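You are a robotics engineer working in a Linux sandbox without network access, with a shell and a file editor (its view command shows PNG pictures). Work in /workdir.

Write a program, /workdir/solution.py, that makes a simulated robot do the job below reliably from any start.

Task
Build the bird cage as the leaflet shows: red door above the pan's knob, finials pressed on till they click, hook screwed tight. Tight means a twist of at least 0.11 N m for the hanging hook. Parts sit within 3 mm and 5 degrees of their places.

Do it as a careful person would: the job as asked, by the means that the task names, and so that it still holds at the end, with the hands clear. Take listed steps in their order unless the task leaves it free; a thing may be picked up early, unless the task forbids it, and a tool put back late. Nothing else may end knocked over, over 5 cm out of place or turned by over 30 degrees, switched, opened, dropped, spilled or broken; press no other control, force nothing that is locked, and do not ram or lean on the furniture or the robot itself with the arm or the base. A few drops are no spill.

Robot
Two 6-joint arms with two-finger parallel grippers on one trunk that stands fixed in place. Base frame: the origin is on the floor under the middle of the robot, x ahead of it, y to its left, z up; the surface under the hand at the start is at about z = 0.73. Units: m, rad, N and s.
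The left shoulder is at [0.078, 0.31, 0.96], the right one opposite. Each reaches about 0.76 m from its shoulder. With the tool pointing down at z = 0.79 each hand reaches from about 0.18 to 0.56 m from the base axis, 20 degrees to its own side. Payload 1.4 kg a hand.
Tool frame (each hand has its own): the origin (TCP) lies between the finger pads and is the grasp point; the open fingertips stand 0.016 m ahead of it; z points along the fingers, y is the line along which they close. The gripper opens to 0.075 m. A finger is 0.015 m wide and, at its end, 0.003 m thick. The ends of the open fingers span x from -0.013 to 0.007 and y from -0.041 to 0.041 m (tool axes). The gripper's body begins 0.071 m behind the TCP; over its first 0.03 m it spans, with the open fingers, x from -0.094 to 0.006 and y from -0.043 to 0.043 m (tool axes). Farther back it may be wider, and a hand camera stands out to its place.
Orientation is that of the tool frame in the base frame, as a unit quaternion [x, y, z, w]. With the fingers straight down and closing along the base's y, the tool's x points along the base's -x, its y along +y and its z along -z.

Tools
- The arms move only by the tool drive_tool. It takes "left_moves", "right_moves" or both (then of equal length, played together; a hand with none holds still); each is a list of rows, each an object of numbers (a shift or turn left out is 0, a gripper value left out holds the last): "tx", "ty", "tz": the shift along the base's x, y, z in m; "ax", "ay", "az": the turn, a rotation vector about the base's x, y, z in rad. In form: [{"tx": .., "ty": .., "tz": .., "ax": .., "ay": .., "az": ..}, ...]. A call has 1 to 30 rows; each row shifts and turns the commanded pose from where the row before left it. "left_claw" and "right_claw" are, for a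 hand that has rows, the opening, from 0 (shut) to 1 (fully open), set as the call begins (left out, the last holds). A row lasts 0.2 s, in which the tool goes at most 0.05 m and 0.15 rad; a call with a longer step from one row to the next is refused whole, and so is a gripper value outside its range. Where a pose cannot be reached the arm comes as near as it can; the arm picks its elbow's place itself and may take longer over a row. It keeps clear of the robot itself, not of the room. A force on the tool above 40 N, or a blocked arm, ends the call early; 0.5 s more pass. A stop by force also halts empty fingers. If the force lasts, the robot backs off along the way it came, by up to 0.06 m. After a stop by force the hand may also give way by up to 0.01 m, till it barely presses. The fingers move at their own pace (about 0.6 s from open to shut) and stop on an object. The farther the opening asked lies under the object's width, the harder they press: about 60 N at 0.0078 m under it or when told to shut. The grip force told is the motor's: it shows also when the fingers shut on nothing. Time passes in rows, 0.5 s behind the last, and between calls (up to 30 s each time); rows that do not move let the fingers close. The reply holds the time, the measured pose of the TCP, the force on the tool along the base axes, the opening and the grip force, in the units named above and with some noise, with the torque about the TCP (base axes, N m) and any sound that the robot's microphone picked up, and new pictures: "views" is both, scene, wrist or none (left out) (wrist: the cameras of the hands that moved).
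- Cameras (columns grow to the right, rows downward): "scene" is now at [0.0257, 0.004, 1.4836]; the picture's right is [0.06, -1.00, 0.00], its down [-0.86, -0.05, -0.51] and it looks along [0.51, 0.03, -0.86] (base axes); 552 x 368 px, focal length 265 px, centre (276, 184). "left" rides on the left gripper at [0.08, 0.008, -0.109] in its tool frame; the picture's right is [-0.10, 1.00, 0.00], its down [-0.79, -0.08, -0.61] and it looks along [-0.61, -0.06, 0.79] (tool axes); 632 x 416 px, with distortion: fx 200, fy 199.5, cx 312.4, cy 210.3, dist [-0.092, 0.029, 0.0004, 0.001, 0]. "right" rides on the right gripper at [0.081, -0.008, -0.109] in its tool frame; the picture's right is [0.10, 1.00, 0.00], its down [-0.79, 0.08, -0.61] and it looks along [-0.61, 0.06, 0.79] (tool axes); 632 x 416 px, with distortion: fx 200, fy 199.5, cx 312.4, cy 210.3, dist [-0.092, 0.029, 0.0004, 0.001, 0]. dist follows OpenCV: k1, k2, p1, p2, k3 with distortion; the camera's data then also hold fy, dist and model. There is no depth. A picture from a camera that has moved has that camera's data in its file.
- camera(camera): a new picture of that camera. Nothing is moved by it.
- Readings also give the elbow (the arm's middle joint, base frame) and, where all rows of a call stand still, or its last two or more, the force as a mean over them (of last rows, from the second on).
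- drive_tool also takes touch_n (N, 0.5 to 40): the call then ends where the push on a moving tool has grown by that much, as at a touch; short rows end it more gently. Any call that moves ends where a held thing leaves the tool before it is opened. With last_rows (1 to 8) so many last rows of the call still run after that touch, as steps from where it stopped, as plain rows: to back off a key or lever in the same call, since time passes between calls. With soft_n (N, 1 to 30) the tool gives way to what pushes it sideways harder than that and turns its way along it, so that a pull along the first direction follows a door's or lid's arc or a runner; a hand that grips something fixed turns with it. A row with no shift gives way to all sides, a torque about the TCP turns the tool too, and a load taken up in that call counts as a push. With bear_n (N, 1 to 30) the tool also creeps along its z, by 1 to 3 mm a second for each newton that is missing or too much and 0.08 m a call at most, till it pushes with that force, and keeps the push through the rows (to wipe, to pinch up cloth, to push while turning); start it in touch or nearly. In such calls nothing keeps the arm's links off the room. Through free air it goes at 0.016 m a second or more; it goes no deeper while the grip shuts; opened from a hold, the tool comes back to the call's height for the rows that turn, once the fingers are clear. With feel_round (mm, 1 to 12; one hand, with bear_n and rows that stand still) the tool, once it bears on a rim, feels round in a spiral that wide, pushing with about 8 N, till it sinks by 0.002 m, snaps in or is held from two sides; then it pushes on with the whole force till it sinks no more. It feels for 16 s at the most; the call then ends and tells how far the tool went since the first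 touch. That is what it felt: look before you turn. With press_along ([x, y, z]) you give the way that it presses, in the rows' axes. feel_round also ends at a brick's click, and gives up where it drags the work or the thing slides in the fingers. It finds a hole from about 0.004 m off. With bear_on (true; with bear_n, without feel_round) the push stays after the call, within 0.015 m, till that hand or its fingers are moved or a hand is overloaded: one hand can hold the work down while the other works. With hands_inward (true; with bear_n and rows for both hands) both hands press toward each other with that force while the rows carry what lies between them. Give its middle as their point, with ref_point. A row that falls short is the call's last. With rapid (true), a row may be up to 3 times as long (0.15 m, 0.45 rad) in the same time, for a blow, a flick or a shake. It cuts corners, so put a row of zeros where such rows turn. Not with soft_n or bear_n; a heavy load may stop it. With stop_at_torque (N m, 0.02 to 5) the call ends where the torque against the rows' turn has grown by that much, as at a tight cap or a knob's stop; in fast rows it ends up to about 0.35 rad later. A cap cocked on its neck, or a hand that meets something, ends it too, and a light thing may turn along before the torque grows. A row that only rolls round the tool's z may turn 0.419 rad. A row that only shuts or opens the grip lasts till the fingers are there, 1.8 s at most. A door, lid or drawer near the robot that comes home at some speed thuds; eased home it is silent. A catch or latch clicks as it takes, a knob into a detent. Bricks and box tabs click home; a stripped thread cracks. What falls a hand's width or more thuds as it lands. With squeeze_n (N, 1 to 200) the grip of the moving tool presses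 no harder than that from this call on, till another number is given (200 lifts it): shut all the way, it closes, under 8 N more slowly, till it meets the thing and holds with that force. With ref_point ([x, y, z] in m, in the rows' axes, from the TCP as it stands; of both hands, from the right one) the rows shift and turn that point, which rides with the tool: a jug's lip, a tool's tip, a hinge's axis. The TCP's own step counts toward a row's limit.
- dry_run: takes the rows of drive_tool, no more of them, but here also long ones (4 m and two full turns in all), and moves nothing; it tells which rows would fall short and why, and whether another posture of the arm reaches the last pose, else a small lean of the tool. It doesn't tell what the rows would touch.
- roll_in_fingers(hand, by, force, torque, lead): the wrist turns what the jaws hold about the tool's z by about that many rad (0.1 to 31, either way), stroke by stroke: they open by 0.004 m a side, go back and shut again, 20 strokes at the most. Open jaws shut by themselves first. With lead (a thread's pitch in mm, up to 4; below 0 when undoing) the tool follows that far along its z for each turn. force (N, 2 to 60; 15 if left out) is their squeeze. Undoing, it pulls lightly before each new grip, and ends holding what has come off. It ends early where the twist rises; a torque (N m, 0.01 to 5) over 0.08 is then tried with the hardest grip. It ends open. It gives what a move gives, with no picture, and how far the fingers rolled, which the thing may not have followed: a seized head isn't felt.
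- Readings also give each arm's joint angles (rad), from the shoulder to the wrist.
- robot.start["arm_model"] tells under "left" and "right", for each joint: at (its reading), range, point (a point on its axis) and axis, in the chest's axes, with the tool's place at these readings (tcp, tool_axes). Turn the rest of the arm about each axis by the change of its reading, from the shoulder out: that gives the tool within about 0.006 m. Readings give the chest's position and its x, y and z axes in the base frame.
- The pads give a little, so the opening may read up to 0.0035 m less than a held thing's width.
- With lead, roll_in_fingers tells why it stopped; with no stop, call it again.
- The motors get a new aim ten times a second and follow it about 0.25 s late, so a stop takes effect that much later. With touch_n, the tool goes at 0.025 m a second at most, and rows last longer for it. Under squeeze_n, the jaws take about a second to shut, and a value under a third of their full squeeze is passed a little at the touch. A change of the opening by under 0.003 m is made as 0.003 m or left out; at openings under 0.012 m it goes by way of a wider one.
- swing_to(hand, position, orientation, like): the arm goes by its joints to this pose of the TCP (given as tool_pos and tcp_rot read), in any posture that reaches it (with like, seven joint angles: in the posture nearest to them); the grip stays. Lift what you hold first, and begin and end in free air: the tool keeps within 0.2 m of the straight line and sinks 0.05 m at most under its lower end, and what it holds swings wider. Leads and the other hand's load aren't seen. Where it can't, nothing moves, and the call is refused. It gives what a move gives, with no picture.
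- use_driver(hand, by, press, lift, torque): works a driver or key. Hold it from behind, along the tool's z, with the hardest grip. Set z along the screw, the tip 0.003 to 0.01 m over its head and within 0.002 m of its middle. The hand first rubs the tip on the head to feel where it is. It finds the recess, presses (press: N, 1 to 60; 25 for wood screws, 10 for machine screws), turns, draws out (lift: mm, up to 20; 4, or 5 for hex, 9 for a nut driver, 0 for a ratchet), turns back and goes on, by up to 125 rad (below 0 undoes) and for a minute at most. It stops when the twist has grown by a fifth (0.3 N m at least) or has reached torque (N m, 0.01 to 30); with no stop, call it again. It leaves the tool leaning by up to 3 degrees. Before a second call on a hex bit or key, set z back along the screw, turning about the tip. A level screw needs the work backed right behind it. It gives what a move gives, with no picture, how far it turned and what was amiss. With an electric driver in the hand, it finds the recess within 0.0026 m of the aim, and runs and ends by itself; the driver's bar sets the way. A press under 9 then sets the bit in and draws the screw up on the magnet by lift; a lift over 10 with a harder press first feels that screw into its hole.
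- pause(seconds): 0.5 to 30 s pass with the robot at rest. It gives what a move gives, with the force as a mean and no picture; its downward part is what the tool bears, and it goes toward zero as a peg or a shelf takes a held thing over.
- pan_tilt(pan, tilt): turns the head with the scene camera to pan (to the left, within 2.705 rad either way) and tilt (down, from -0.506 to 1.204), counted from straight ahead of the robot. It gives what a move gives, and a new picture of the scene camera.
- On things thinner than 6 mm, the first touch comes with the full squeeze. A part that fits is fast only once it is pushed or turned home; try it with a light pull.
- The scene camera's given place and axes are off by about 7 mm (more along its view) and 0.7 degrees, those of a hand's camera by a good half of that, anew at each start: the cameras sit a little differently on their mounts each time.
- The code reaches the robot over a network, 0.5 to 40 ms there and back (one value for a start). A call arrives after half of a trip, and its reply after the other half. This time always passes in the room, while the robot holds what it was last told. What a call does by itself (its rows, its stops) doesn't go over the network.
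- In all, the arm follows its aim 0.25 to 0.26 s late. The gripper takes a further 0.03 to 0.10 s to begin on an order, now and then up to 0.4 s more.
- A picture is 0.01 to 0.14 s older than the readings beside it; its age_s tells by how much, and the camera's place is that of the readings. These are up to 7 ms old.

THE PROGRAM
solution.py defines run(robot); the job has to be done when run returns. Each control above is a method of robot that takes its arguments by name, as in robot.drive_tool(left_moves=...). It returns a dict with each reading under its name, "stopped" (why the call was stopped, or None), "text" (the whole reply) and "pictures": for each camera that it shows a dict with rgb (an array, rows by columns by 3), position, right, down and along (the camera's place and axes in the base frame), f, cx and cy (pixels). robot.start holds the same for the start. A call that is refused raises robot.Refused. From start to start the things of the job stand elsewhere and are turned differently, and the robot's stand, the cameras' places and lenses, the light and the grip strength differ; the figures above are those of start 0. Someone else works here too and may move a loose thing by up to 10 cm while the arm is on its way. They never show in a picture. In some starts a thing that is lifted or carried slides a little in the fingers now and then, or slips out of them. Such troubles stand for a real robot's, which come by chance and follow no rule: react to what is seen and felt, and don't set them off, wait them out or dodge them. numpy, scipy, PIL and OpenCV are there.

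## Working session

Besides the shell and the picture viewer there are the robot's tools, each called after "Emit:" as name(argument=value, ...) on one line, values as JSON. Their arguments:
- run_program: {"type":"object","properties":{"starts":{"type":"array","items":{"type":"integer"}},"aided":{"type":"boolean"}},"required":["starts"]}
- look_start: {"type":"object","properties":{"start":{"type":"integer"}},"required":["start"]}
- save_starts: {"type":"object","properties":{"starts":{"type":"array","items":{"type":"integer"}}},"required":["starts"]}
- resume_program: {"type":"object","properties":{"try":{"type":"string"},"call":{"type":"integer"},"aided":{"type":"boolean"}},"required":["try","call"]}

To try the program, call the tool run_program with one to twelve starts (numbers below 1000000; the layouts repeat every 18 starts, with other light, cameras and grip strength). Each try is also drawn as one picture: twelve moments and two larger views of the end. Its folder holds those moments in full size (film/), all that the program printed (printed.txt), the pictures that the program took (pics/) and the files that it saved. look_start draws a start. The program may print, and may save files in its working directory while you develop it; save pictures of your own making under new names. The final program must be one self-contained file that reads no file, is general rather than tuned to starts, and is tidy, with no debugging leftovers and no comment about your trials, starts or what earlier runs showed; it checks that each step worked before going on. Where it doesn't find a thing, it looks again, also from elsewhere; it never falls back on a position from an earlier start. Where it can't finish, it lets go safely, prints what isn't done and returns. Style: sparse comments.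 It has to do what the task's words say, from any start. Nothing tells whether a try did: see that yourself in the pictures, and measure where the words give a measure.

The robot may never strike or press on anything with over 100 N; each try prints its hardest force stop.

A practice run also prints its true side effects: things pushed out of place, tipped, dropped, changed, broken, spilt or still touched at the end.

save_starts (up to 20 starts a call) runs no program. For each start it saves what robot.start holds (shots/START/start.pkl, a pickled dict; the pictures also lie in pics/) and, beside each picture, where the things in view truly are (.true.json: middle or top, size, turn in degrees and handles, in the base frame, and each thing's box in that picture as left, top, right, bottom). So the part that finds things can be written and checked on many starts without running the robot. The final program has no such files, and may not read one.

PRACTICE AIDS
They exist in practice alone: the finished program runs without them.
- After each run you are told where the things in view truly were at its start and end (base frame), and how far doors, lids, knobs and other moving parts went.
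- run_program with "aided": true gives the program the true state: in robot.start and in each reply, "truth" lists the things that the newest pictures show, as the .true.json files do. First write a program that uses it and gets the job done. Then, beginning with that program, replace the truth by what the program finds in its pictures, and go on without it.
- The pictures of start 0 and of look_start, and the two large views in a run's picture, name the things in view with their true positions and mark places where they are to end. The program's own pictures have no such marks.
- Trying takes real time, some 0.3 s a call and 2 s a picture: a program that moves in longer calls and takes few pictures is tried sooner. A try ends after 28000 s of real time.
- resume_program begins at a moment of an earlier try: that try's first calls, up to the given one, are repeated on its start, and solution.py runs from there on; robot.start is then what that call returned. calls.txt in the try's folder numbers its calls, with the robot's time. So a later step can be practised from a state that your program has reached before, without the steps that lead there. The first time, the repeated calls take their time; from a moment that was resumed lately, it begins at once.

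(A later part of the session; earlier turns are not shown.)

```bash
cd /workdir; cat runs/005_start1/printed.txt | grep -v "^left_\|^chest\|^head" | cut -c1-260
```

```text
1 right aim [ 0.385 -0.31   0.8  ] err [ 3.3 -2.4  4.8] [-0.3 -0.3 -0.3] None [-0.5, 0.3, 0.6] 0.0
2 hold t 3.4 [ 3.2 -2.5  4.8] [-0.29 -0.29 -0.3 ] [-0.7, -1.2, 0.3] [-0.02, -0.08, 0.31] None 0.53s
3 hold t 4.5 [ 3.2 -2.5  4.8] [-0.29 -0.29 -0.3 ] [0.4, 0.2, -0.1] [-0.36, 0.13, -0.05] None 0.53s
4 tx1 t 5.5 [ 2.6 -2.3  3. ] [-0.17 -0.07 -0.27] [0.1, 0.0, 0.8] None None 0.45s
5 tx1 t 6.4 [ 2.9 -1.1  2.6] [-0.2  -0.07 -0.16] [0.2, -0.1, 0.3] None None 0.58s
6 tx1 t 7.3 [ 2.9 -1.1  2.6] [-0.2  -0.07 -0.16] [-0.3, 0.6, -0.3] None None 0.47s
7 tx1 t 8.2 [ 2.8 -1.1  1. ] [-0.2   0.18 -0.16] [-0.7, 0.2, 0.1] None None 0.49s
8 tx1 t 9.1 [ 2.8 -0.7  1. ] [-0.2   0.18 -0.16] [-0.4, -0.3, -0.7] None None 0.43s
9 tx-1 t 10.0 [ 2.8 -0.7  1. ] [-0.2   0.18 -0.16] [-1.1, 0.8, -0.2] None None 0.50s
10 tx-1 t 10.9 [ 3.  -0.5  0.9] [-0.2   0.04 -0.16] [-0.3, -0.3, -0.1] None None 0.51s
11 tx-1 t 11.8 [ 3.  -1.3  0.9] [-0.17  0.04 -0.27] [0.6, -0.5, 0.1] None None 0.63s
12 tx-1 t 12.8 [ 0.7 -1.  -0.7] [-0.2   0.18 -0.16] [-0.5, -0.2, -0.6] None None 0.52s
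13 tx-1 t 13.7 [-0.3 -0.3 -0.2] [-0.2   0.18 -0.16] [0.5, 0.3, -0.3] None None 0.56s
14 tx-1 t 14.6 [-1.6 -0.5 -0.4] [-0.2   0.18 -0.16] [1.2, -0.1, -0.3] None None 0.51s
15 tx-1 t 15.5 [-3.1 -0.3 -0.4] [-0.2   0.29 -0.16] [0.6, -0.4, -0.5] None None 0.48s
16 tx-1 t 16.4 [-3.9 -0.3 -0.7] [-0.2   0.29 -0.16] [0.4, -0.7, 0.7] None None 0.54s
17 tx-1 t 17.3 [-4.9 -0.2 -1. ] [-0.2   0.29 -0.16] [0.6, 0.4, -0.1] None None 0.63s
18 tx-1 t 18.2 [-5.8  0.  -1.3] [-0.2   0.29 -0.16] [0.7, -0.2, -0.8] None None 0.47s
19 tx1 t 19.1 [-5.6 -0.2 -1.1] [-0.2   0.29 -0.16] [-0.3, -0.5, 0.1] None None 0.46s
20 tx1 t 20.0 [-5.7 -1.  -1.1] [-0.17  0.29 -0.27] [-0.3, -0.1, -0.5] None None 0.45s
21 tx1 t 20.9 [-3.4 -1.   0.1] [-0.2   0.04 -0.16] [1.0, 0.0, 0.3] None None 0.46s
22 tx1 t 21.9 [-2.8 -0.3  0.4] [-0.2   0.04 -0.16] [-0.9, -0.2, 0.6] None None 0.50s
23 tx1 t 22.8 [-2.1 -0.6  0.7] [-0.2  -0.07 -0.16] [-0.1, -0.8, 0.7] None None 0.59s
24 ty1 t 23.7 [-1.1  0.   1. ] [-0.2  -0.18 -0.16] [-0.8, -0.4, -0.3] None None 0.47s
25 ty1 t 24.6 [-1.2  0.5  0.5] [-0.09 -0.07 -0.14] [0.8, -1.4, 0.5] None None 0.47s
26 ty1 t 25.5 [-0.8  2.3  0.6] [-0.09 -0.18 -0.14] [0.6, -0.5, 0.3] None None 0.50s
27 ty1 t 26.4 [-0.5  3.8  0.6] [ 0.02 -0.18 -0.11] [-0.5, -0.5, -0.3] None None 0.47s
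28 ty1 t 27.3 [-0.5  3.8  0.6] [ 0.02 -0.18 -0.11] [-0.3, -0.4, -0.5] None None 0.48s
29 ty-1 t 28.2 [0.  3.7 0.8] [ 0.02 -0.18 -0.11] [-1.4, -0.3, -0.8] None None 0.59s
30 ty-1 t 29.1 [0.  3.1 1.2] [ 0.05 -0.18 -0.22] [-0.9, -0.6, 0.1] None None 0.48s
31 ty-1 t 30.1 [0.  2.9 1.2] [ 0.05 -0.18 -0.22] [0.5, 0.1, -1.1] None None 0.46s
32 ty-1 t 31.0 [0.  2.6 1.2] [-0.04 -0.18 -0.36] [-0.9, 0.9, -0.2] None None 0.49s
33 ty-1 t 31.9 [-0.2  1.1  1.2] [-0.04 -0.18 -0.36] [0.8, 0.2, 0.0] None None 0.47s
34 ty-1 t 32.8 [ 0.1 -0.3  1. ] [-0.04 -0.18 -0.36] [-0.7, 0.5, 0.5] None None 0.46s
35 ty-1 t 33.7 [ 0.  -0.7  0.8] [-0.15 -0.18 -0.39] [-0.3, -0.6, 0.5] None None 0.64s
36 ty-1 t 34.6 [-0.3 -1.4  1. ] [-0.17 -0.18 -0.27] [-0.1, -0.1, 0.2] None None 0.53s
37 ty-1 t 35.5 [-0.1 -2.6  1. ] [-0.17 -0.18 -0.27] [0.1, -0.3, 0.4] None None 0.53s
38 ty-1 t 36.4 [-0.1 -4.   1.1] [-0.17 -0.18 -0.27] [-0.7, 0.5, 0.5] None None 0.53s
39 ty1 t 37.4 [-0.1 -3.9  1.1] [-0.17 -0.18 -0.27] [-0.6, -0.1, 0.6] None None 0.51s
40 ty1 t 38.3 [-0.1 -3.1  1.1] [-0.2  -0.18 -0.16] [-0.4, 0.0, -1.2] None None 0.51s
41 ty1 t 39.2 [-0.1 -3.1  1.1] [-0.2  -0.18 -0.16] [-0.1, 0.2, -0.3] None None 0.61s
42 ty1 t 40.1 [ 0.  -2.4  1. ] [-0.22 -0.18 -0.05] [0.0, 0.9, 0.3] None None 0.53s
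43 ty1 t 41.0 [ 0.  -1.2  1.2] [-0.11 -0.18 -0.02] [0.2, 0.5, 0.2] None None 0.56s
44 tz1 t 41.9 [ 0.  -1.2  1.2] [-0.11 -0.18 -0.02] [-0.7, -0.4, -0.5] None None 0.51s
45 tz1 t 42.8 [-0.7 -0.8  0.9] [-0.11  0.04 -0.02] [0.6, 0.3, -1.0] None None 0.53s
46 tz1 t 43.7 [-1.4 -0.9  1.1] [-0.11  0.04 -0.02] [-0.3, 0.0, -1.0] None None 0.55s
47 tz1 t 44.6 [-2.  -0.8  2.4] [-0.09  0.18 -0.14] [0.2, -0.2, 0.0] None None 0.64s
48 tz1 t 45.5 [-1.7 -0.9  2.7] [-0.09  0.18 -0.14] [0.3, -1.1, -0.6] None None 0.50s
49 tz-1 t 46.5 [-1.9  0.   2.5] [ 0.02  0.18 -0.11] [-0.4, -1.0, -0.3] None None 0.50s
50 tz-1 t 47.4 [-1.3 -0.1  2.7] [-0.09  0.04 -0.14] [0.2, 0.3, 0.5] None None 0.44s
51 tz-1 t 48.3 [-1.4 -0.1  2.7] [-0.09  0.04 -0.14] [0.6, -0.6, -0.9] None None 0.50s
52 tz-1 t 49.2 [-0.6  0.   2.8] [-0.09 -0.07 -0.14] [-0.3, 0.4, 0.2] None None 0.51s
53 tz-1 t 50.1 [ 0.1 -0.4  2.4] [-0.09 -0.18 -0.14] [-0.2, 0.1, 0.0] None None 0.64s
54 tz-1 t 51.0 [ 0.4 -0.4  0.9] [-0.09 -0.18 -0.14] [0.6, -0.9, -0.1] None None 0.51s
55 tz-1 t 51.9 [ 0.4 -1.1  0. ] [-0.06 -0.29 -0.25] [0.1, -0.1, -0.2] None None 0.49s
56 tz-1 t 52.8 [ 0.5 -0.8  0.2] [-0.09 -0.29 -0.14] [-0.8, 0.2, 1.0] None None 0.51s
57 tz-1 t 53.8 [ 0.8 -0.3 -1.1] [-0.09 -0.29 -0.14] [-0.5, 0.2, 0.4] None None 0.50s
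58 tz-1 t 54.7 [ 0.8  0.  -1.6] [-0.09 -0.29 -0.14] [0.4, -1.0, 0.2] None None 0.50s
59 tz1 t 55.6 [ 0.8  0.  -1.6] [-0.09 -0.29 -0.14] [0.0, -0.2, -0.3] None None 0.65s
60 tz1 t 56.5 [ 0.8 -0.2 -1.6] [-0.09 -0.29 -0.14] [-0.7, -0.1, 0.6] None None 0.49s
61 tz1 t 57.4 [ 0.6  0.2 -1.6] [ 0.02 -0.18 -0.11] [0.1, 0.1, -0.3] None None 0.51s
62 tz1 t 58.3 [-0.2 -0.3 -1.8] [ 0.05  0.04 -0.22] [-1.6, 0.8, -0.2] None None 0.52s
63 tz1 t 59.2 [-0.2 -0.3 -1.8] [ 0.05  0.04 -0.22] [-0.9, -0.3, -0.9] None None 0.56s
64 az1 t 60.1 [-1.  -0.1 -1.7] [-0.05  0.18  0.22] [0.0, 0.2, -0.6] None None 0.54s
65 az1 t 61.0 [-0.9 -0.1 -1.7] [-0.05  0.18  0.22] [0.8, 0.1, -0.3] None None 0.64s
66 az1 t 62.0 [-0.9 -0.5 -1.3] [-0.04  0.18  0.7 ] [0.1, 0.1, -0.6] None None 0.49s
67 az1 t 62.9 [-0.9 -0.5 -1.3] [-0.04  0.18  0.7 ] [0.4, -0.3, 0.3] None None 0.47s
68 az-1 t 63.8 [-0.9 -0.4 -1.3] [-0.04  0.18  0.7 ] [-0.2, -0.4, 0.0] None None 0.46s
69 az-1 t 64.8 [-1.   0.  -1.3] [-0.04  0.04  0.7 ] [2.0, -0.3, -0.5] None None 0.51s
70 az-1 t 65.7 [-1.2 -0.1 -1.4] [0.01 0.29 0.47] [-0.8, 0.0, -0.6] None None 0.48s
71 az-1 t 66.6 [-1.2 -0.1 -1.4] [0.01 0.29 0.47] [0.2, 0.0, -0.1] None None 0.64s
72 az-1 t 67.5 [-0.9 -0.1 -1.3] [ 0.14  0.04 -0.09] [-0.6, 0.5, -0.9] None None 0.47s
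73 az-1 t 68.4 [-0.8 -0.1 -1.3] [ 0.14  0.04 -0.09] [0.0, 0.7, 0.7] None None 0.46s
74 az-1 t 69.3 [-1.3  0.6 -1.3] [ 0.29  0.29 -0.76] [0.6, -0.1, 0.0] None None 0.46s
75 az-1 t 70.2 [-1.3  0.6 -1.2] [ 0.29  0.29 -0.76] [-0.3, 0.5, -0.3] None None 0.52s
76 az1 t 71.2 [-1.3  0.1 -1.2] [ 0.29  0.29 -0.76] [0.1, 0.8, -0.3] None None 0.51s
77 az1 t 72.1 [-1.3  0.1 -1.2] [ 0.29  0.29 -0.76] [0.6, -0.3, -0.5] None None 0.65s
78 az1 t 73.0 [-1.5  0.6 -1.4] [ 0.24  0.18 -0.53] [1.0, -0.2, 0.1] None None 0.50s
79 az1 t 73.9 [-2.5  0.1 -1.3] [ 0.07  0.4  -0.34] [0.1, 0.8, 0.3] None None 0.48s
80 touch t 77.0 [  1.1   0.5 -51.2] [ 0.02 -0.07 -0.11] [0.5, 0.0, 0.0] None stopped in row 7 (right hand): the force on the tool changed by as much as was asked; the commanded pose now lies on the row's line, as far along as the tool got 1.46s
time_s: 77.0
right_tool_pos: [0.3861, -0.3095, 0.7488]
right_tcp_rot: [0.001, 0.976, 0.0, 0.217]
right_force: [0.5, 0.0, 0.0]
right_torque: [0.01, 0.03, 0.02]
right_gripper_width: 0.0
right_gripper_force: 38.9
right_joint angles: [-0.033, 0.436, 0.0, 2.391, -0.124, 1.557, -0.028]
right_elbow: [0.191, -0.3039, 1.1988]
right joints allow a turn about the tool's z of: [2.094, -2.094]
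stopped in row 7 (right hand): the force on the tool changed by as much as was asked; the commanded pose now lies on the row's line, as far along as the tool got
81 hold t 78.1 [  1.1   0.8 -51.1] [ 0.02 -0.07 -0.11] [0.4, -0.9, -0.2] [0.44, -0.42, 0.05] None 0.53s
82 hold t 79.2 [  1.1   0.8 -51.1] [ 0.02 -0.07 -0.11] [0.6, -0.8, 0.4] [0.27, -0.34, -0.17] None 0.44s
83 press t 80.3 [  1.2   0.4 -51.3] [ 0.02 -0.07 -0.11] [0.1, -0.5, 1.8] [-0.19, -0.24, 1.83] None 0.43s
84 press t 81.4 [  1.2   0.6 -51.4] [ 0.02 -0.18 -0.11] [-0.8, -1.1, 6.5] [-1.9, -0.21, 6.43] None 0.44s
85 press t 82.5 [  1.2   0.2 -51.6] [ 0.05 -0.18 -0.22] [-2.1, -1.0, 4.5] [-2.65, -0.32, 6.53] None 0.44s
86 press t 83.6 [  1.2   0.3 -51.6] [ 0.05 -0.18 -0.22] [-1.9, 0.1, 8.4] [-2.15, -0.48, 8.43] None 0.55s
87 press t 84.7 [  1.    0.3 -52.1] [ 0.02 -0.18 -0.11] [-2.8, 0.1, 9.9] [-3.41, -0.2, 10.27] None 0.46s
88 press t 85.8 [  1.    0.2 -52.3] [ 0.05 -0.18 -0.22] [-5.4, -0.8, 12.3] [-4.41, -0.11, 12.24] None 0.46s
89 drag t 87.0 [  1.2   0.9 -52.3] [ 0.02 -0.18 -0.11] [-5.5, -0.6, 12.2] [-4.14, -0.59, 12.35] None 0.47s
90 drag t 88.1 [  1.3   1.3 -52.2] [-0.22 -0.18 -0.05] [-4.7, -1.0, 12.7] [-4.8, -0.9, 12.24] None 0.47s
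91 drag t 89.2 [  1.3   1.6 -52.2] [-0.67 -0.18 -0.15] [-6.1, -1.0, 14.7] [-5.67, -1.61, 14.94] None 0.58s
92 drag t 90.3 [  1.3   2.  -52.1] [-1.09 -0.18 -0.36] [-4.3, -2.4, 12.4] [-4.4, -1.54, 12.7] None 0.48s
93 drag t 91.4 [  1.5   2.1 -52.4] [-1.43 -0.18 -0.43] [-4.2, -1.6, 14.0] [-4.58, -1.95, 13.53] None 0.48s
94 drag t 92.5 [  1.5   2.5 -52.4] [-1.85 -0.18 -0.65] [-5.0, -3.0, 14.5] [-5.81, -2.46, 14.27] None 0.48s
95 lift t 93.6 [  1.6   2.6 -52.2] [-2.19 -0.18 -0.72] [-4.3, -2.3, 12.9] [-4.52, -2.41, 12.5] None 0.47s
96 lift t 94.7 [  1.4   2.9 -51.7] [-2.19 -0.18 -0.72] [-3.2, -1.9, 9.2] [-3.54, -2.31, 9.67] None 0.55s
97 lift t 95.8 [  1.4   2.9 -51.5] [-2.19 -0.18 -0.72] [-2.9, -2.3, 5.8] [-2.94, -2.48, 5.57] None 0.48s
98 lift t 97.0 [  1.4   2.9 -51.4] [-2.19 -0.18 -0.72] [-1.1, -2.4, 4.4] [-1.44, -2.51, 4.79] None 0.50s
99 lift t 98.1 [  1.4   2.7 -51.2] [-2.19 -0.18 -0.72] [-0.8, -2.5, 2.2] [-0.12, -1.81, 2.17] None 0.49s
100 lift t 99.2 [  1.4   2.6 -51. ] [-2.19 -0.18 -0.72] [0.5, -1.8, 2.4] [-0.19, -1.35, 1.29] None 0.47s
101 lift t 100.3 [  0.8   8.  -51.1] [-0.56  0.04 -0.12] [0.7, -0.6, -0.7] [0.43, -0.17, -0.49] None 0.53s
102 lift t 101.4 [  0.2  10.4 -48.6] [-0.58  0.04 -0.01] [1.0, 0.8, -0.4] [0.39, -0.37, -0.74] None 0.43s
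103 bear t 103.9 [  0.5  11.1 -51.8] [-0.2   0.18 -0.16] [-3.4, -0.9, 6.2] [-2.64, -0.58, 5.16] None 1.04s
time_s: 103.9
right_tool_pos: [0.3855, -0.2989, 0.7482]
right_tcp_rot: [0.001, 0.977, -0.002, 0.215]
right_force: [-3.4, -0.9, 6.2]
right_mean force: [-2.64, -0.58, 5.16]
right_torque: [-0.01, 0.03, -0.03]
right_gripper_width: 0.0
right_gripper_force: 39.4
right_joint angles: [0.007, 0.436, 0.0, 2.389, -0.119, 1.58, 0.005]
right_elbow: [0.192, -0.299, 1.1991]
right joints allow a turn about the tool's z of: [2.094, -2.094]
104 hold t 105.0 [  0.5  11.1 -51.8] [-0.2   0.18 -0.16] [-3.7, -0.7, 7.1] [-3.33, -0.62, 6.12] None 0.45s
105 hold t 106.1 [  0.5  11.1 -51.8] [-0.2   0.18 -0.16] [-2.6, -0.1, 6.9] [-3.25, -0.25, 6.15] None 0.54s
106 up t 107.7 [ 4.1 12.1 92.8] [-0.22  0.29 -0.05] [0.1, 0.3, -0.9] None None 0.60s
107 0.0 0.0
108 0.0109 0.0109
109 0.0221 0.0221
110 0.0369 0.0369
111 0.0559 0.0559
112 0.0749 0.0749
113 left aim [0.36 0.17 1.06] err [-2.3  3.  -0.4] [0.4 0.4 0.3] None [-0.7, -0.3, -0.5] 0.0749
114 right aim [ 0.36 -0.05  1.02] err [ 1.  -1.7 -3. ] [ 0.1 -0.3 -0.3] None [0.5, 0.1, -0.2] 0.0749
115 right aim [ 0.4  -0.    1.06] err [0.  2.5 2.5] [-0.2 -0.   0.3] None [-0.6, -0.7, 0.1] 0.0749
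116 left aim [0.42 0.12 1.  ] err [ 1.2 -3.   0.9] [-0.2 -1.  -0.8] None [-1.0, 0.9, -1.5] 0.0749
118 right aim [ 0.4  -0.02  1.06] err [ 0.7  0.7 -3.3] [-0.1  0.5  0.2] None [0.1, 0.3, 0.0] 0.0749
119 left aim [0.42 0.1  1.  ] err [0.2 0.2 0.2] [ 0.2 -0.2  0.4] None [-0.8, -0.4, -0.2] 0.0749
121 right aim [ 0.42 -0.04  1.  ] err [-23.5  14.8  22.4] [2.9 1.2 6.1] None [-8.4, 0.3, 3.6] 0.0749
122 left aim [0.4  0.08 1.06] err [ 52.   23.5 -40.9] [10.4 -3.3  7.6] None [18.0, -0.1, -11.1] 0.0733
124 right aim [ 0.42 -0.02  1.  ] err [ 46.  -44.6 -51.2] [ -5.2  -5.8 -13.1] None [1.0, -0.1, -0.4] 0.0749
125 left aim [0.4  0.08 1.06] err [-0.9 -2.5  4.6] [-0.7  0.2 -0.9] None [-0.2, -0.5, 0.4] 0.0749
```

```bash
cd /workdir && ls -la . dev src runs v | head -150 && wc -l src/* dev/*.py
```

```text
.:
total 40
drwxr-xr-x  9 agent agent 4096 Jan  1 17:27 .
drwxr-xr-x 22 root  root  4096 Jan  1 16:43 ..
drwxr-xr-x  3 agent agent 4096 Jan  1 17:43 dev
drwxr-xr-x  2 agent agent 4096 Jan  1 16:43 pics
drwxr-xr-x  6 agent agent 4096 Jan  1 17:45 runs
drwxr-xr-x 20 agent agent 4096 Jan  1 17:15 shots
-rw-r--r--  1 agent agent 2080 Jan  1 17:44 solution.py
drwxr-xr-x  2 agent agent 4096 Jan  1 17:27 src
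drwxr-xr-x  3 agent agent 4096 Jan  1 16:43 start0
drwxr-xr-x  2 agent agent 4096 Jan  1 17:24 v

dev:
total 482424
drwxr-xr-x 3 agent agent      4096 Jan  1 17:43 .
drwxr-xr-x 9 agent agent      4096 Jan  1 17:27 ..
drwxr-xr-x 2 agent agent      4096 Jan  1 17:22 __pycache__
-rw-r--r-- 1 agent agent      2206 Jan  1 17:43 armfit.py
-rw-r--r-- 1 agent agent 245106275 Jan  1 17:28 ba.pkl
-rw-r--r-- 1 agent agent      1937 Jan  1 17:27 ba0.py
-rw-r--r-- 1 agent agent      1198 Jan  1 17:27 ba1.py
-rw-r--r-- 1 agent agent 248810090 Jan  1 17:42 ba2.pkl
-rw-r--r-- 1 agent agent      3752 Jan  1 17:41 ba2.py
-rw-r--r-- 1 agent agent       505 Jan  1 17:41 bashow.py
-rw-r--r-- 1 agent agent       651 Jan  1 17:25 crops.py
-rw-r--r-- 1 agent agent      2853 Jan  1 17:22 ex.py
-rw-r--r-- 1 agent agent      2342 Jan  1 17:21 kin0.py
-rw-r--r-- 1 agent agent      2644 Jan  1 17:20 leaf.py
-rw-r--r-- 1 agent agent      4577 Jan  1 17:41 models0.py
-rw-r--r-- 1 agent agent       617 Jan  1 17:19 mont.py
-rw-r--r-- 1 agent agent      1366 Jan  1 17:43 ortho.py
-rw-r--r-- 1 agent agent       461 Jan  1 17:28 pick.py
-rw-r--r-- 1 agent agent       559 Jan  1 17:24 show.py

runs:
total 24
drwxr-xr-x 6 agent agent 4096 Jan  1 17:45 .
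drwxr-xr-x 9 agent agent 4096 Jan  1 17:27 ..
drwxr-xr-x 3 agent agent 4096 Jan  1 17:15 002_start1
drwxr-xr-x 4 agent agent 4096 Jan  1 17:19 003_start1
drwxr-xr-x 4 agent agent 4096 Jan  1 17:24 004_start1
drwxr-xr-x 4 agent agent 4096 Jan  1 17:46 005_start1

src:
total 28
drwxr-xr-x 2 agent agent  4096 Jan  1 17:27 .
drwxr-xr-x 9 agent agent  4096 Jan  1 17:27 ..
-rw-r--r-- 1 agent agent  4981 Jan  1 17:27 a_geo.py
-rw-r--r-- 1 agent agent 11648 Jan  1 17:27 c_view.py

v:
total 15156
drwxr-xr-x 2 agent agent    4096 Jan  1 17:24 .
drwxr-xr-x 9 agent agent    4096 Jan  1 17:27 ..
-rw-r--r-- 1 agent agent 2864142 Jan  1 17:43 a.png
-rw-r--r-- 1 agent agent 2942147 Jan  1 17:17 all0.png
-rw-r--r-- 1 agent agent 2937591 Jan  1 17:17 all1.png
-rw-r--r-- 1 agent agent 1795540 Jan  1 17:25 b.png
-rw-r--r-- 1 agent agent 2075064 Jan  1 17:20 leaf.png
-rw-r--r-- 1 agent agent 1123950 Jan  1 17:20 ref.png
-rw-r--r-- 1 agent agent 1755761 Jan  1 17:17 s1.png
  168 src/a_geo.py
  234 src/c_view.py
   29 dev/armfit.py
   37 dev/ba0.py
   24 dev/ba1.py
   59 dev/ba2.py
    8 dev/bashow.py
   12 dev/crops.py
   60 dev/ex.py
   49 dev/kin0.py
   48 dev/leaf.py
   70 dev/models0.py
   11 dev/mont.py
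   19 dev/ortho.py
    9 dev/pick.py
   11 dev/show.py
  848 total
```

```bash
cd /workdir && cat src/a_geo.py && cat src/c_view.py
```

```text
import cv2
import numpy as np
from scipy.ndimage import gaussian_filter1d
from scipy.spatial import ConvexHull
from scipy.spatial.transform import Rotation

MM = 0.001
EYE = np.eye(4)
UP = np.array([0.0, 0.0, 1.0])
DOWN = np.diag([-1.0, 1.0, -1.0])


# ---------------------------------------------------------------- rigid motions

def rot(v):
    return cv2.Rodrigues(np.asarray(v, float))[0]


def rotvec(R):
    return Rotation.from_matrix(R).as_rotvec()


def rx(deg):
    return rot([np.radians(deg), 0, 0])


def ry(deg):
    return rot([0, np.radians(deg), 0])


def rz(deg):
    return rot([0, 0, np.radians(deg)])


def pose(R=None, p=(0, 0, 0)):
    M = np.eye(4)
    if R is not None:
        M[:3, :3] = R
    M[:3, 3] = p
    return M


def shift(x, y, z):
    return pose(None, (x, y, z))


def inv(M):
    return pose(M[:3, :3].T, -M[:3, :3].T @ M[:3, 3])


def apply(M, P):
    return np.asarray(P, float) @ M[:3, :3].T + M[:3, 3]


def twist(v):
    return pose(rot(v[3:]), v[:3])


def untwist(M):
    return np.r_[M[:3, 3], rotvec(M[:3, :3])]


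def skew(v):
    return np.array([[0, -v[2], v[1]], [v[2], 0, -v[0]], [-v[1], v[0], 0]])


def adjoint(M):
    A = np.zeros((6, 6))
    A[:3, :3] = A[3:, 3:] = M[:3, :3]
    A[:3, 3:] = skew(M[:3, 3]) @ M[:3, :3]
    return A


def unit(v):
    v = np.asarray(v, float)
    return v / np.maximum(np.linalg.norm(v, axis=-1, keepdims=True), 1e-12)


def yaw_of(M):
    return np.degrees(np.arctan2(M[1, 0], M[0, 0]))


def tilt_of(M):
    return np.degrees(np.arccos(np.clip(M[2, 2], -1, 1)))


def wrap(deg, period=360):
    return (deg + period / 2) % period - period / 2


def between(A, B, t):
    return pose(rot(t * rotvec(B[:3, :3] @ A[:3, :3].T)) @ A[:3, :3], A[:3, 3] + t * (B[:3, 3] - A[:3, 3]))


# ---------------------------------------------------------------- meshes (built in mm)

ANY, WOOD, CANE, BRASS, IVORY, CHINA, STEEL, SLATE, BLACK, RED, BLUE, TABLE = range(12)


def loft(rings, stuff, closed=True):
    """Quads between counter-clockwise rings of points, listed from the bottom up."""
    rings = np.asarray(rings, float)
    stuffs = np.broadcast_to(stuff, len(rings) - 1)
    n = rings.shape[1]
    faces = [([a[i], a[(i + 1) % n], b[(i + 1) % n], b[i]], s)
             for a, b, s in zip(rings, rings[1:], stuffs) for i in range(n)]
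    if closed:
        for ring, s in ((rings[0][::-1], stuffs[0]), (rings[-1], stuffs[-1])):
            faces += [([ring[0], ring[i], ring[i + 1], ring[min(i + 2, n - 1)]], s) for i in range(1, n - 1, 2)]
    return [faces]


def rect(x0, x1, y0, y1, z):
    (x0, x1), (y0, y1) = sorted((x0, x1)), sorted((y0, y1))
    return [(x0, y0, z), (x1, y0, z), (x1, y1, z), (x0, y1, z)]


def box(x0, x1, y0, y1, z0, z1, stuff):
    return loft([rect(x0, x1, y0, y1, z0), rect(x0, x1, y0, y1, z1)], stuff)


def lathe(profile, stuff, at=(0, 0), n=20, closed=True):
    a = (np.arange(n) + 0.5) * 2 * np.pi / n
    return loft([np.c_[at[0] + r * np.cos(a), at[1] + r * np.sin(a), np.full(n, z)] for r, z in profile], stuff, closed)


def placed(solids, R=None, p=(0, 0, 0)):
    M = pose(R, p)
    return [[(apply(M, quad), s) for quad, s in faces] for faces in solids]


def rod(a, b, r, stuff, n=6):
    d = np.subtract(b, a, dtype=float)
    R = Rotation.align_vectors([d], [UP])[0].as_matrix()
    return placed(lathe([(r, 0), (r, np.linalg.norm(d))], stuff, n=n), R, a)


class Mesh:
    """Quads for ray casting and their edges. Edges of 'plain' solids only hide things."""

    def __init__(self, solids, plain=()):
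        quads, stuffs, edges, sides = [], [], [], []
        for k, faces in enumerate(list(solids) + list(plain)):
            seen = {}
            for quad, stuff in faces:
                keys = [tuple(np.round(v, 4) + 0.0) for v in quad]
                for i in range(4):
                    a, b = keys[i], keys[(i + 1) % 4]
                    if a != b and k < len(solids):
                        if (b, a) in seen:
                            edges.append((quad[i], quad[(i + 1) % 4]))
                            sides.append((seen[b, a], len(quads)))
                        seen[a, b] = len(quads)
                quads.append(quad)
                stuffs.append(stuff)
        self.quads = np.array(quads) * MM
        self.stuff = np.array(stuffs)
        q = self.quads
        cross = np.cross(q[:, 2] - q[:, 0], q[:, 3] - q[:, 1])
        self.area = np.linalg.norm(cross, axis=1) / 2
        self.normals = unit(cross)
        self.edges = np.array(edges).reshape(-1, 2, 3) * MM
        self.sides = np.array(sides, int).reshape(-1, 2)
        a, b = self.sides.T
        self.sharp = ((self.normals[a] * self.normals[b]).sum(1) < 0.45) | (self.stuff[a] != self.stuff[b])
        self.low, self.high = q.min((0, 1)), q.max((0, 1))
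        self.corners = np.array([[x, y, z] for x in (self.low[0], self.high[0])
                                 for y in (self.low[1], self.high[1]) for z in (self.low[2], self.high[2])])


# ---------------------------------------------------------------- pictures

# log(R/G), log(G/B), log brightness against the table: means, then spreads
COLOURS = {
    WOOD: (0.62, 0.36, -0.35, 0.16, 0.16, 0.60),
    CANE: (0.12, 0.66, 0.30, 0.09, 0.20, 0.60),
    BRASS: (0.20, 1.15, 0.00, 0.12, 0.50, 0.60),
    IVORY: (0.01, 0.10, 0.55, 0.05, 0.08, 0.35),
    CHINA: (-0.01, -0.03, 0.35, 0.05, 0.08, 0.40),
    STEEL: (-0.07, -0.08, 0.15, 0.06, 0.08, 0.55),
    SLATE: (0.02, 0.02, -0.60, 0.07, 0.08, 0.50),
    BLACK: (-0.02, -0.05, -1.00, 0.08, 0.10, 0.45),
    RED: (1.30, 0.05, -0.45, 0.40, 0.25, 0.50),
    BLUE: (-0.15, -0.45, -0.40, 0.15, 0.25, 0.45),
    TABLE: (0.00, 0.00, -0.10, 0.05, 0.06, 0.40),
}
COLOUR_TABLE = np.array([(0, 0, 0, 9, 9, 9)] + [COLOURS[s] for s in sorted(COLOURS)], np.float32)


class Picture:
    def __init__(self, camera, data):
        self.camera = camera
        self.f = np.array([data['f'], data.get('fy', data['f'])], float)
        self.c = np.array([data['cx'], data['cy']]) - 0.5
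        self.dist = np.asarray(data.get('dist', np.zeros(5)), float)
        axes = np.c_[data['right'], data['down'], data['along']]
        self.read = pose(Rotation.from_matrix(axes).as_matrix(), data['position'])
        rgb = data['rgb'].astype(np.float32)
        self.size = np.array(rgb.shape[1::-1])
        self.rgb = rgb / self.table_grey(rgb)

    @staticmethod
    def table_grey(rgb):
        px = cv2.blur(rgb, (5, 5))[::4, ::4].reshape(-1, 3) + 1
        tone = np.log(px[:, :2] / px[:, 1:])
        lit = (px.mean(1) > 60) & (px.max(1) < 235)
        centre = np.zeros(2)
        for reach in (0.25, 0.12, 0.08):
            grey = lit & (np.abs(tone - centre).max(1) < reach)
            if grey.sum() < 50:
                return np.full(3, 110, np.float32)
            centre = np.median(tone[grey], 0)
        return (np.exp([centre[0], 0, -centre[1]]) * np.median(px[grey, 1])).astype(np.float32)

    def bend(self, xy):
        k1, k2, p1, p2, k3 = self.dist
        x, y = xy[..., 0], xy[..., 1]
        r2 = x * x + y * y
        g = 1 + r2 * (k1 + r2 * (k2 + r2 * k3))
        return np.stack([x * g + 2 * p1 * x * y + p2 * (r2 + 2 * x * x),
                         y * g + p1 * (r2 + 2 * y * y) + 2 * p2 * x * y], -1) * self.f + self.c

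    def project(self, P):
        return self.bend(np.clip(P[..., :2] / np.maximum(P[..., 2:], 1e-4), -3, 3))

    def inside(self, uv, margin=2):
        return ((uv >= margin) & (uv <= self.size - 1 - margin)).all(-1)

    def sample(self, uv, image=None):
        image = self.rgb if image is None else image
        flat = uv.reshape(-1, 2).astype(np.float32)
        n = len(flat)
        grid = np.zeros((n // 1024 + 1, 1024, 2), np.float32)
        grid.reshape(-1, 2)[:n] = flat
        out = cv2.remap(image, grid, None, cv2.INTER_LINEAR, borderMode=cv2.BORDER_REPLICATE)
        return out.reshape((-1,) + image.shape[2:])[:n].reshape(uv.shape[:-1] + image.shape[2:])


def tones(rgb):
    c = np.log(np.maximum(rgb, 0) + 0.04)
    return np.stack([c[..., 0] - c[..., 1], c[..., 1] - c[..., 2], np.log(np.maximum(rgb.mean(-1), 0) + 0.04)], -1)


def likeness(tone, stuff):
    """0 to 1: how well a colour suits a material."""
    t = COLOUR_TABLE[stuff]
    d2 = (((tone - t[..., :3]) / t[..., 3:]) ** 2).sum(-1)
    return 1 / (1 + (d2 / 7) ** 2)


def cast(xy, bodies):
    """First hit of each ray (x, y, 1) on bodies [(mesh, pose in the camera)]: depth, body, material, normal."""
    n = len(xy)
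    depth, body, stuff, normal = np.full(n, 9.0), np.full(n, -1), np.zeros(n, int), np.zeros((n, 3))
    rays = np.c_[xy, np.ones(n)]
    for k, (mesh, M) in enumerate(bodies):
        c = apply(M, mesh.corners)
        if c[:, 2].max() < 0.005:
            continue
        near = np.arange(n)
        if c[:, 2].min() > 0.005:
            c = c[:, :2] / c[:, 2:]
            near = np.flatnonzero(((xy >= c.min(0)) & (xy <= c.max(0))).all(1))
        if not len(near):
            continue
        N = mesh.normals @ M[:3, :3].T
        Q = apply(M, mesh.quads)
        d = (N * Q[:, 0]).sum(1)
        front = np.flatnonzero(d < 0)
        if not len(front):
            continue
        walls = np.cross(np.roll(Q[front], -1, 1), Q[front]).transpose(1, 2, 0).astype(np.float32)
        for part in np.array_split(near, len(near) * len(front) // 400000 + 1):
            r = rays[part].astype(np.float32)
            hit = r @ walls[0] >= 0
            for w in walls[1:]:
                hit &= r @ w >= 0
            i, f = np.nonzero(hit)
            i, f = part[i], front[f]
            t = d[f] / np.minimum((rays[i] * N[f]).sum(1), -1e-9)
            order = np.argsort(-t)
            order = order[t[order] < depth[i[order]]]
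            i, f = i[order], f[order]
            depth[i], body[i], stuff[i], normal[i] = t[order], k, mesh.stuff[f], N[f]
    return depth, body, stuff, normal


class Outline:
    """Points along the visible edges of some bodies, and what the picture shows across each."""

    def __init__(self, pic, bodies, wanted, spacing=3.0):
        found = [self.sample_edges(pic, k, *bodies[k], spacing) for k in wanted]
        body, edge, along, P, D = (np.concatenate(a) for a in zip(*found))
        xy = P[:, :2] / P[:, 2:]
        tangent = unit(D[:, :2] - xy * D[:, 2:])
        across = tangent[:, ::-1] * (1, -1) / pic.f[0]
        n = len(P)
        steps = (-0.15, 0.15, -1.8, 1.8)
        depth, owner, stuff, normal = (a.reshape((4, n) + a.shape[1:]) for a in
                                       cast(np.concatenate([xy + s * across for s in steps]), bodies))
        slack = 0.0004 + 0.008 * P[:, 2]
        own = (np.abs(depth[:2] - P[:, 2]) < slack) & (owner[:2] == body)
        shown = own.any(0) & (depth[:2].min(0) > P[:, 2] - slack)
        crease = (normal[0] * normal[1]).sum(1) < 0.8
        self.step = (stuff[0] != stuff[1])
        real = self.step | crease | (np.abs(depth[0] - depth[1]) > 0.004)
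        alone = (stuff[0] == stuff[2]) & (stuff[1] == stuff[3])
        for a, b in ((0, 2), (1, 3)):
            alone &= self.step | ((normal[a] * normal[b]).sum(1) > 0.8)
        keep = shown & real & alone
        self.pic, self.step = pic, self.step[keep]
        self.body, self.edge, self.along, self.P = body[keep], edge[keep], along[keep], P[keep]
        self.stuff = stuff[:2, keep]
        xy, tangent = xy[keep], tangent[keep]
        self.uv = pic.bend(xy)
        self.tangent = unit(pic.bend(xy + 1e-4 * tangent) - self.uv)
        self.normal = self.tangent[:, ::-1] * (1, -1)
        # pixels across the edge per metre that the point moves in the camera's frame
        g = np.stack([((pic.project(self.P + 1e-5 * e) - self.uv) * self.normal).sum(1) for e in np.eye(3)], 1) / 1e-5
        self.gain = np.c_[g, np.cross(self.P, g)]

    @staticmethod
    def sample_edges(pic, k, mesh, M, spacing):
        eye = inv(M)[:3, 3]
        facing = ((eye - mesh.edges[:, :1]) * mesh.normals[mesh.sides]).sum(2) > 0
        index = np.flatnonzero(np.where(mesh.sharp, facing.any(1), facing[:, 0] != facing[:, 1]))
        E = apply(M, mesh.edges[index])
        far = np.linalg.norm(E, axis=2)
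        angle = np.linalg.norm(E[:, 0] / far[:, :1] - E[:, 1] / far[:, 1:], axis=1)
        count = np.floor(angle * pic.f[0] / spacing + (index * 0.618) % 1).astype(int)
        row = np.repeat(np.arange(len(index)), count)
        s = (np.arange(len(row)) - np.repeat(np.cumsum(count) - count, count) + 0.5) / count[row]
        t = s * far[row, 0] / (s * far[row, 0] + (1 - s) * far[row, 1])
        D = E[row, 1] - E[row, 0]
        P = E[row, 0] + t[:, None] * D
        ok = (P[:, 2] > 0.015) & pic.inside(pic.project(P), 4)
        return np.full(ok.sum(), k), index[row][ok], t[ok], P[ok], D[ok]

    def scan(self, reach, keep=5):
        """Colour steps within reach pixels of each point: their offsets and how well they suit the model."""
        s = np.arange(-2 * int(reach + 4), 2 * int(reach + 4) + 1) / 2
        line = self.uv[:, None] + s[:, None] * self.normal[:, None]
        colour = sum(self.pic.sample(line + t * self.tangent[:, None]) for t in (-1.2, 0, 1.2)) / 3
        slope = gaussian_filter1d(colour, 1.5, axis=1, order=1) * 2
        grey = slope.mean(2)
        power = np.sqrt(grey ** 2 + 4 * ((slope - grey[..., None]) ** 2).mean(2))
        mid, left, right = power[:, 5:-5], power[:, 4:-6], power[:, 6:-4]
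        tone = tones(gaussian_filter1d(colour, 1.0, axis=1))
        before, after = tone[:, 1:-9], tone[:, 9:-1]
        a, b = self.stuff[0][:, None], self.stuff[1][:, None]
        fit = likeness(before, a) * likeness(after, b)
        for side, other, stuff, beyond in ((before, after, a, b), (after, before, b, a)):
            fit *= np.where(beyond == ANY, 1 - 0.8 * np.minimum(likeness(other, stuff) / likeness(side, stuff), 1), 1)
        contrast = mid / (colour[:, 5:-5].mean(2) + 0.25)
        score = fit * contrast ** 2 / (contrast ** 2 + 0.035 ** 2) * ((mid > left) & (mid >= right))
        score *= self.pic.inside(line[:, 5:-5])
        offset = s[5:-5] + 0.25 * (right - left) / np.maximum(2 * mid - left - right, 1e-6)
        best = np.argsort(-score, 1)[:, :keep]
        self.score = np.take_along_axis(score, best, 1)
        self.offset = np.where(self.score > 0, np.take_along_axis(offset, best, 1), 99)

    def pull(self, moved, sigma):
        """Soft matches for points that have moved by so many pixels: target offsets and weights."""
        sigma = np.broadcast_to(sigma, moved.shape)[:, None]
        w = self.score * np.exp(-0.5 * ((self.offset - moved[:, None]) / sigma) ** 2)
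        total = w.sum(1)
        return (w * self.offset).sum(1) / np.maximum(total, 1e-9), total / (total + 0.15)

    def merit(self, moved, sigma):
        w = self.score * np.exp(-0.5 * ((self.offset - moved[..., None]) / sigma) ** 2)
        return np.log1p(w.max(-1) / 0.15)

    def settle(self, A, z, sigmas, noise=2.0):
        """Robust fit of whitened unknowns z, which move the points by A z pixels."""
        for sigma in sigmas:
            target, w = self.pull(A @ z, sigma)
            w = w / (noise * max(sigma, 1)) ** 2
            z = np.linalg.solve((A.T * w) @ A + np.eye(len(z)), (A.T * w) @ target)
        return z

    def search(self, A, tries=4000):
        """Like settle, but from the best of many guesses drawn from the prior."""
        pick = np.random.default_rng(0).permutation(len(A))[:400]
        _, size, modes = np.linalg.svd(A[pick], full_matrices=False)
        spread = size / np.sqrt(len(pick))
        modes = modes[:max(1, min(8, (spread > 0.7).sum()))]
        sigma = float(np.clip(spread[0] / 5, 1.2, 3.5))
        grid = np.arange(-70, 71, dtype=float)
        table = self.merit(grid[:, None] + np.zeros(len(A)), sigma).T[pick].astype(np.float32)
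        rng, B = np.random.default_rng(1), A[pick] @ modes.T
        Z = rng.normal(size=(tries, len(modes))) * 1.2
        Z[0] = 0
        for jitter in (0.35, 0.15, 0):
            cell = np.clip(np.rint(Z @ B.T).astype(int) + 70, 0, 140)
            value = table[np.arange(len(pick)), cell].sum(1) * 0.15 - 0.5 * (Z ** 2).sum(1)
            Z = Z[np.argsort(-value)[:60]]
            if jitter:
                Z = np.r_[Z, np.repeat(Z, 25, 0) + rng.normal(size=(25 * len(Z), len(modes))) * jitter]
        starts = [np.zeros(A.shape[1])] + [z @ modes for z in Z[:1]] + [z @ modes for z in Z[5::12]]
        ends = [self.settle(A, z, (sigma, sigma, 2, 1.5, 1.2)) for z in starts]
        weight = 0.15 * len(pick) / len(A)
        return max(ends, key=lambda z: self.merit(A @ z, 1.2).sum() * weight - 0.5 * z @ z)
```

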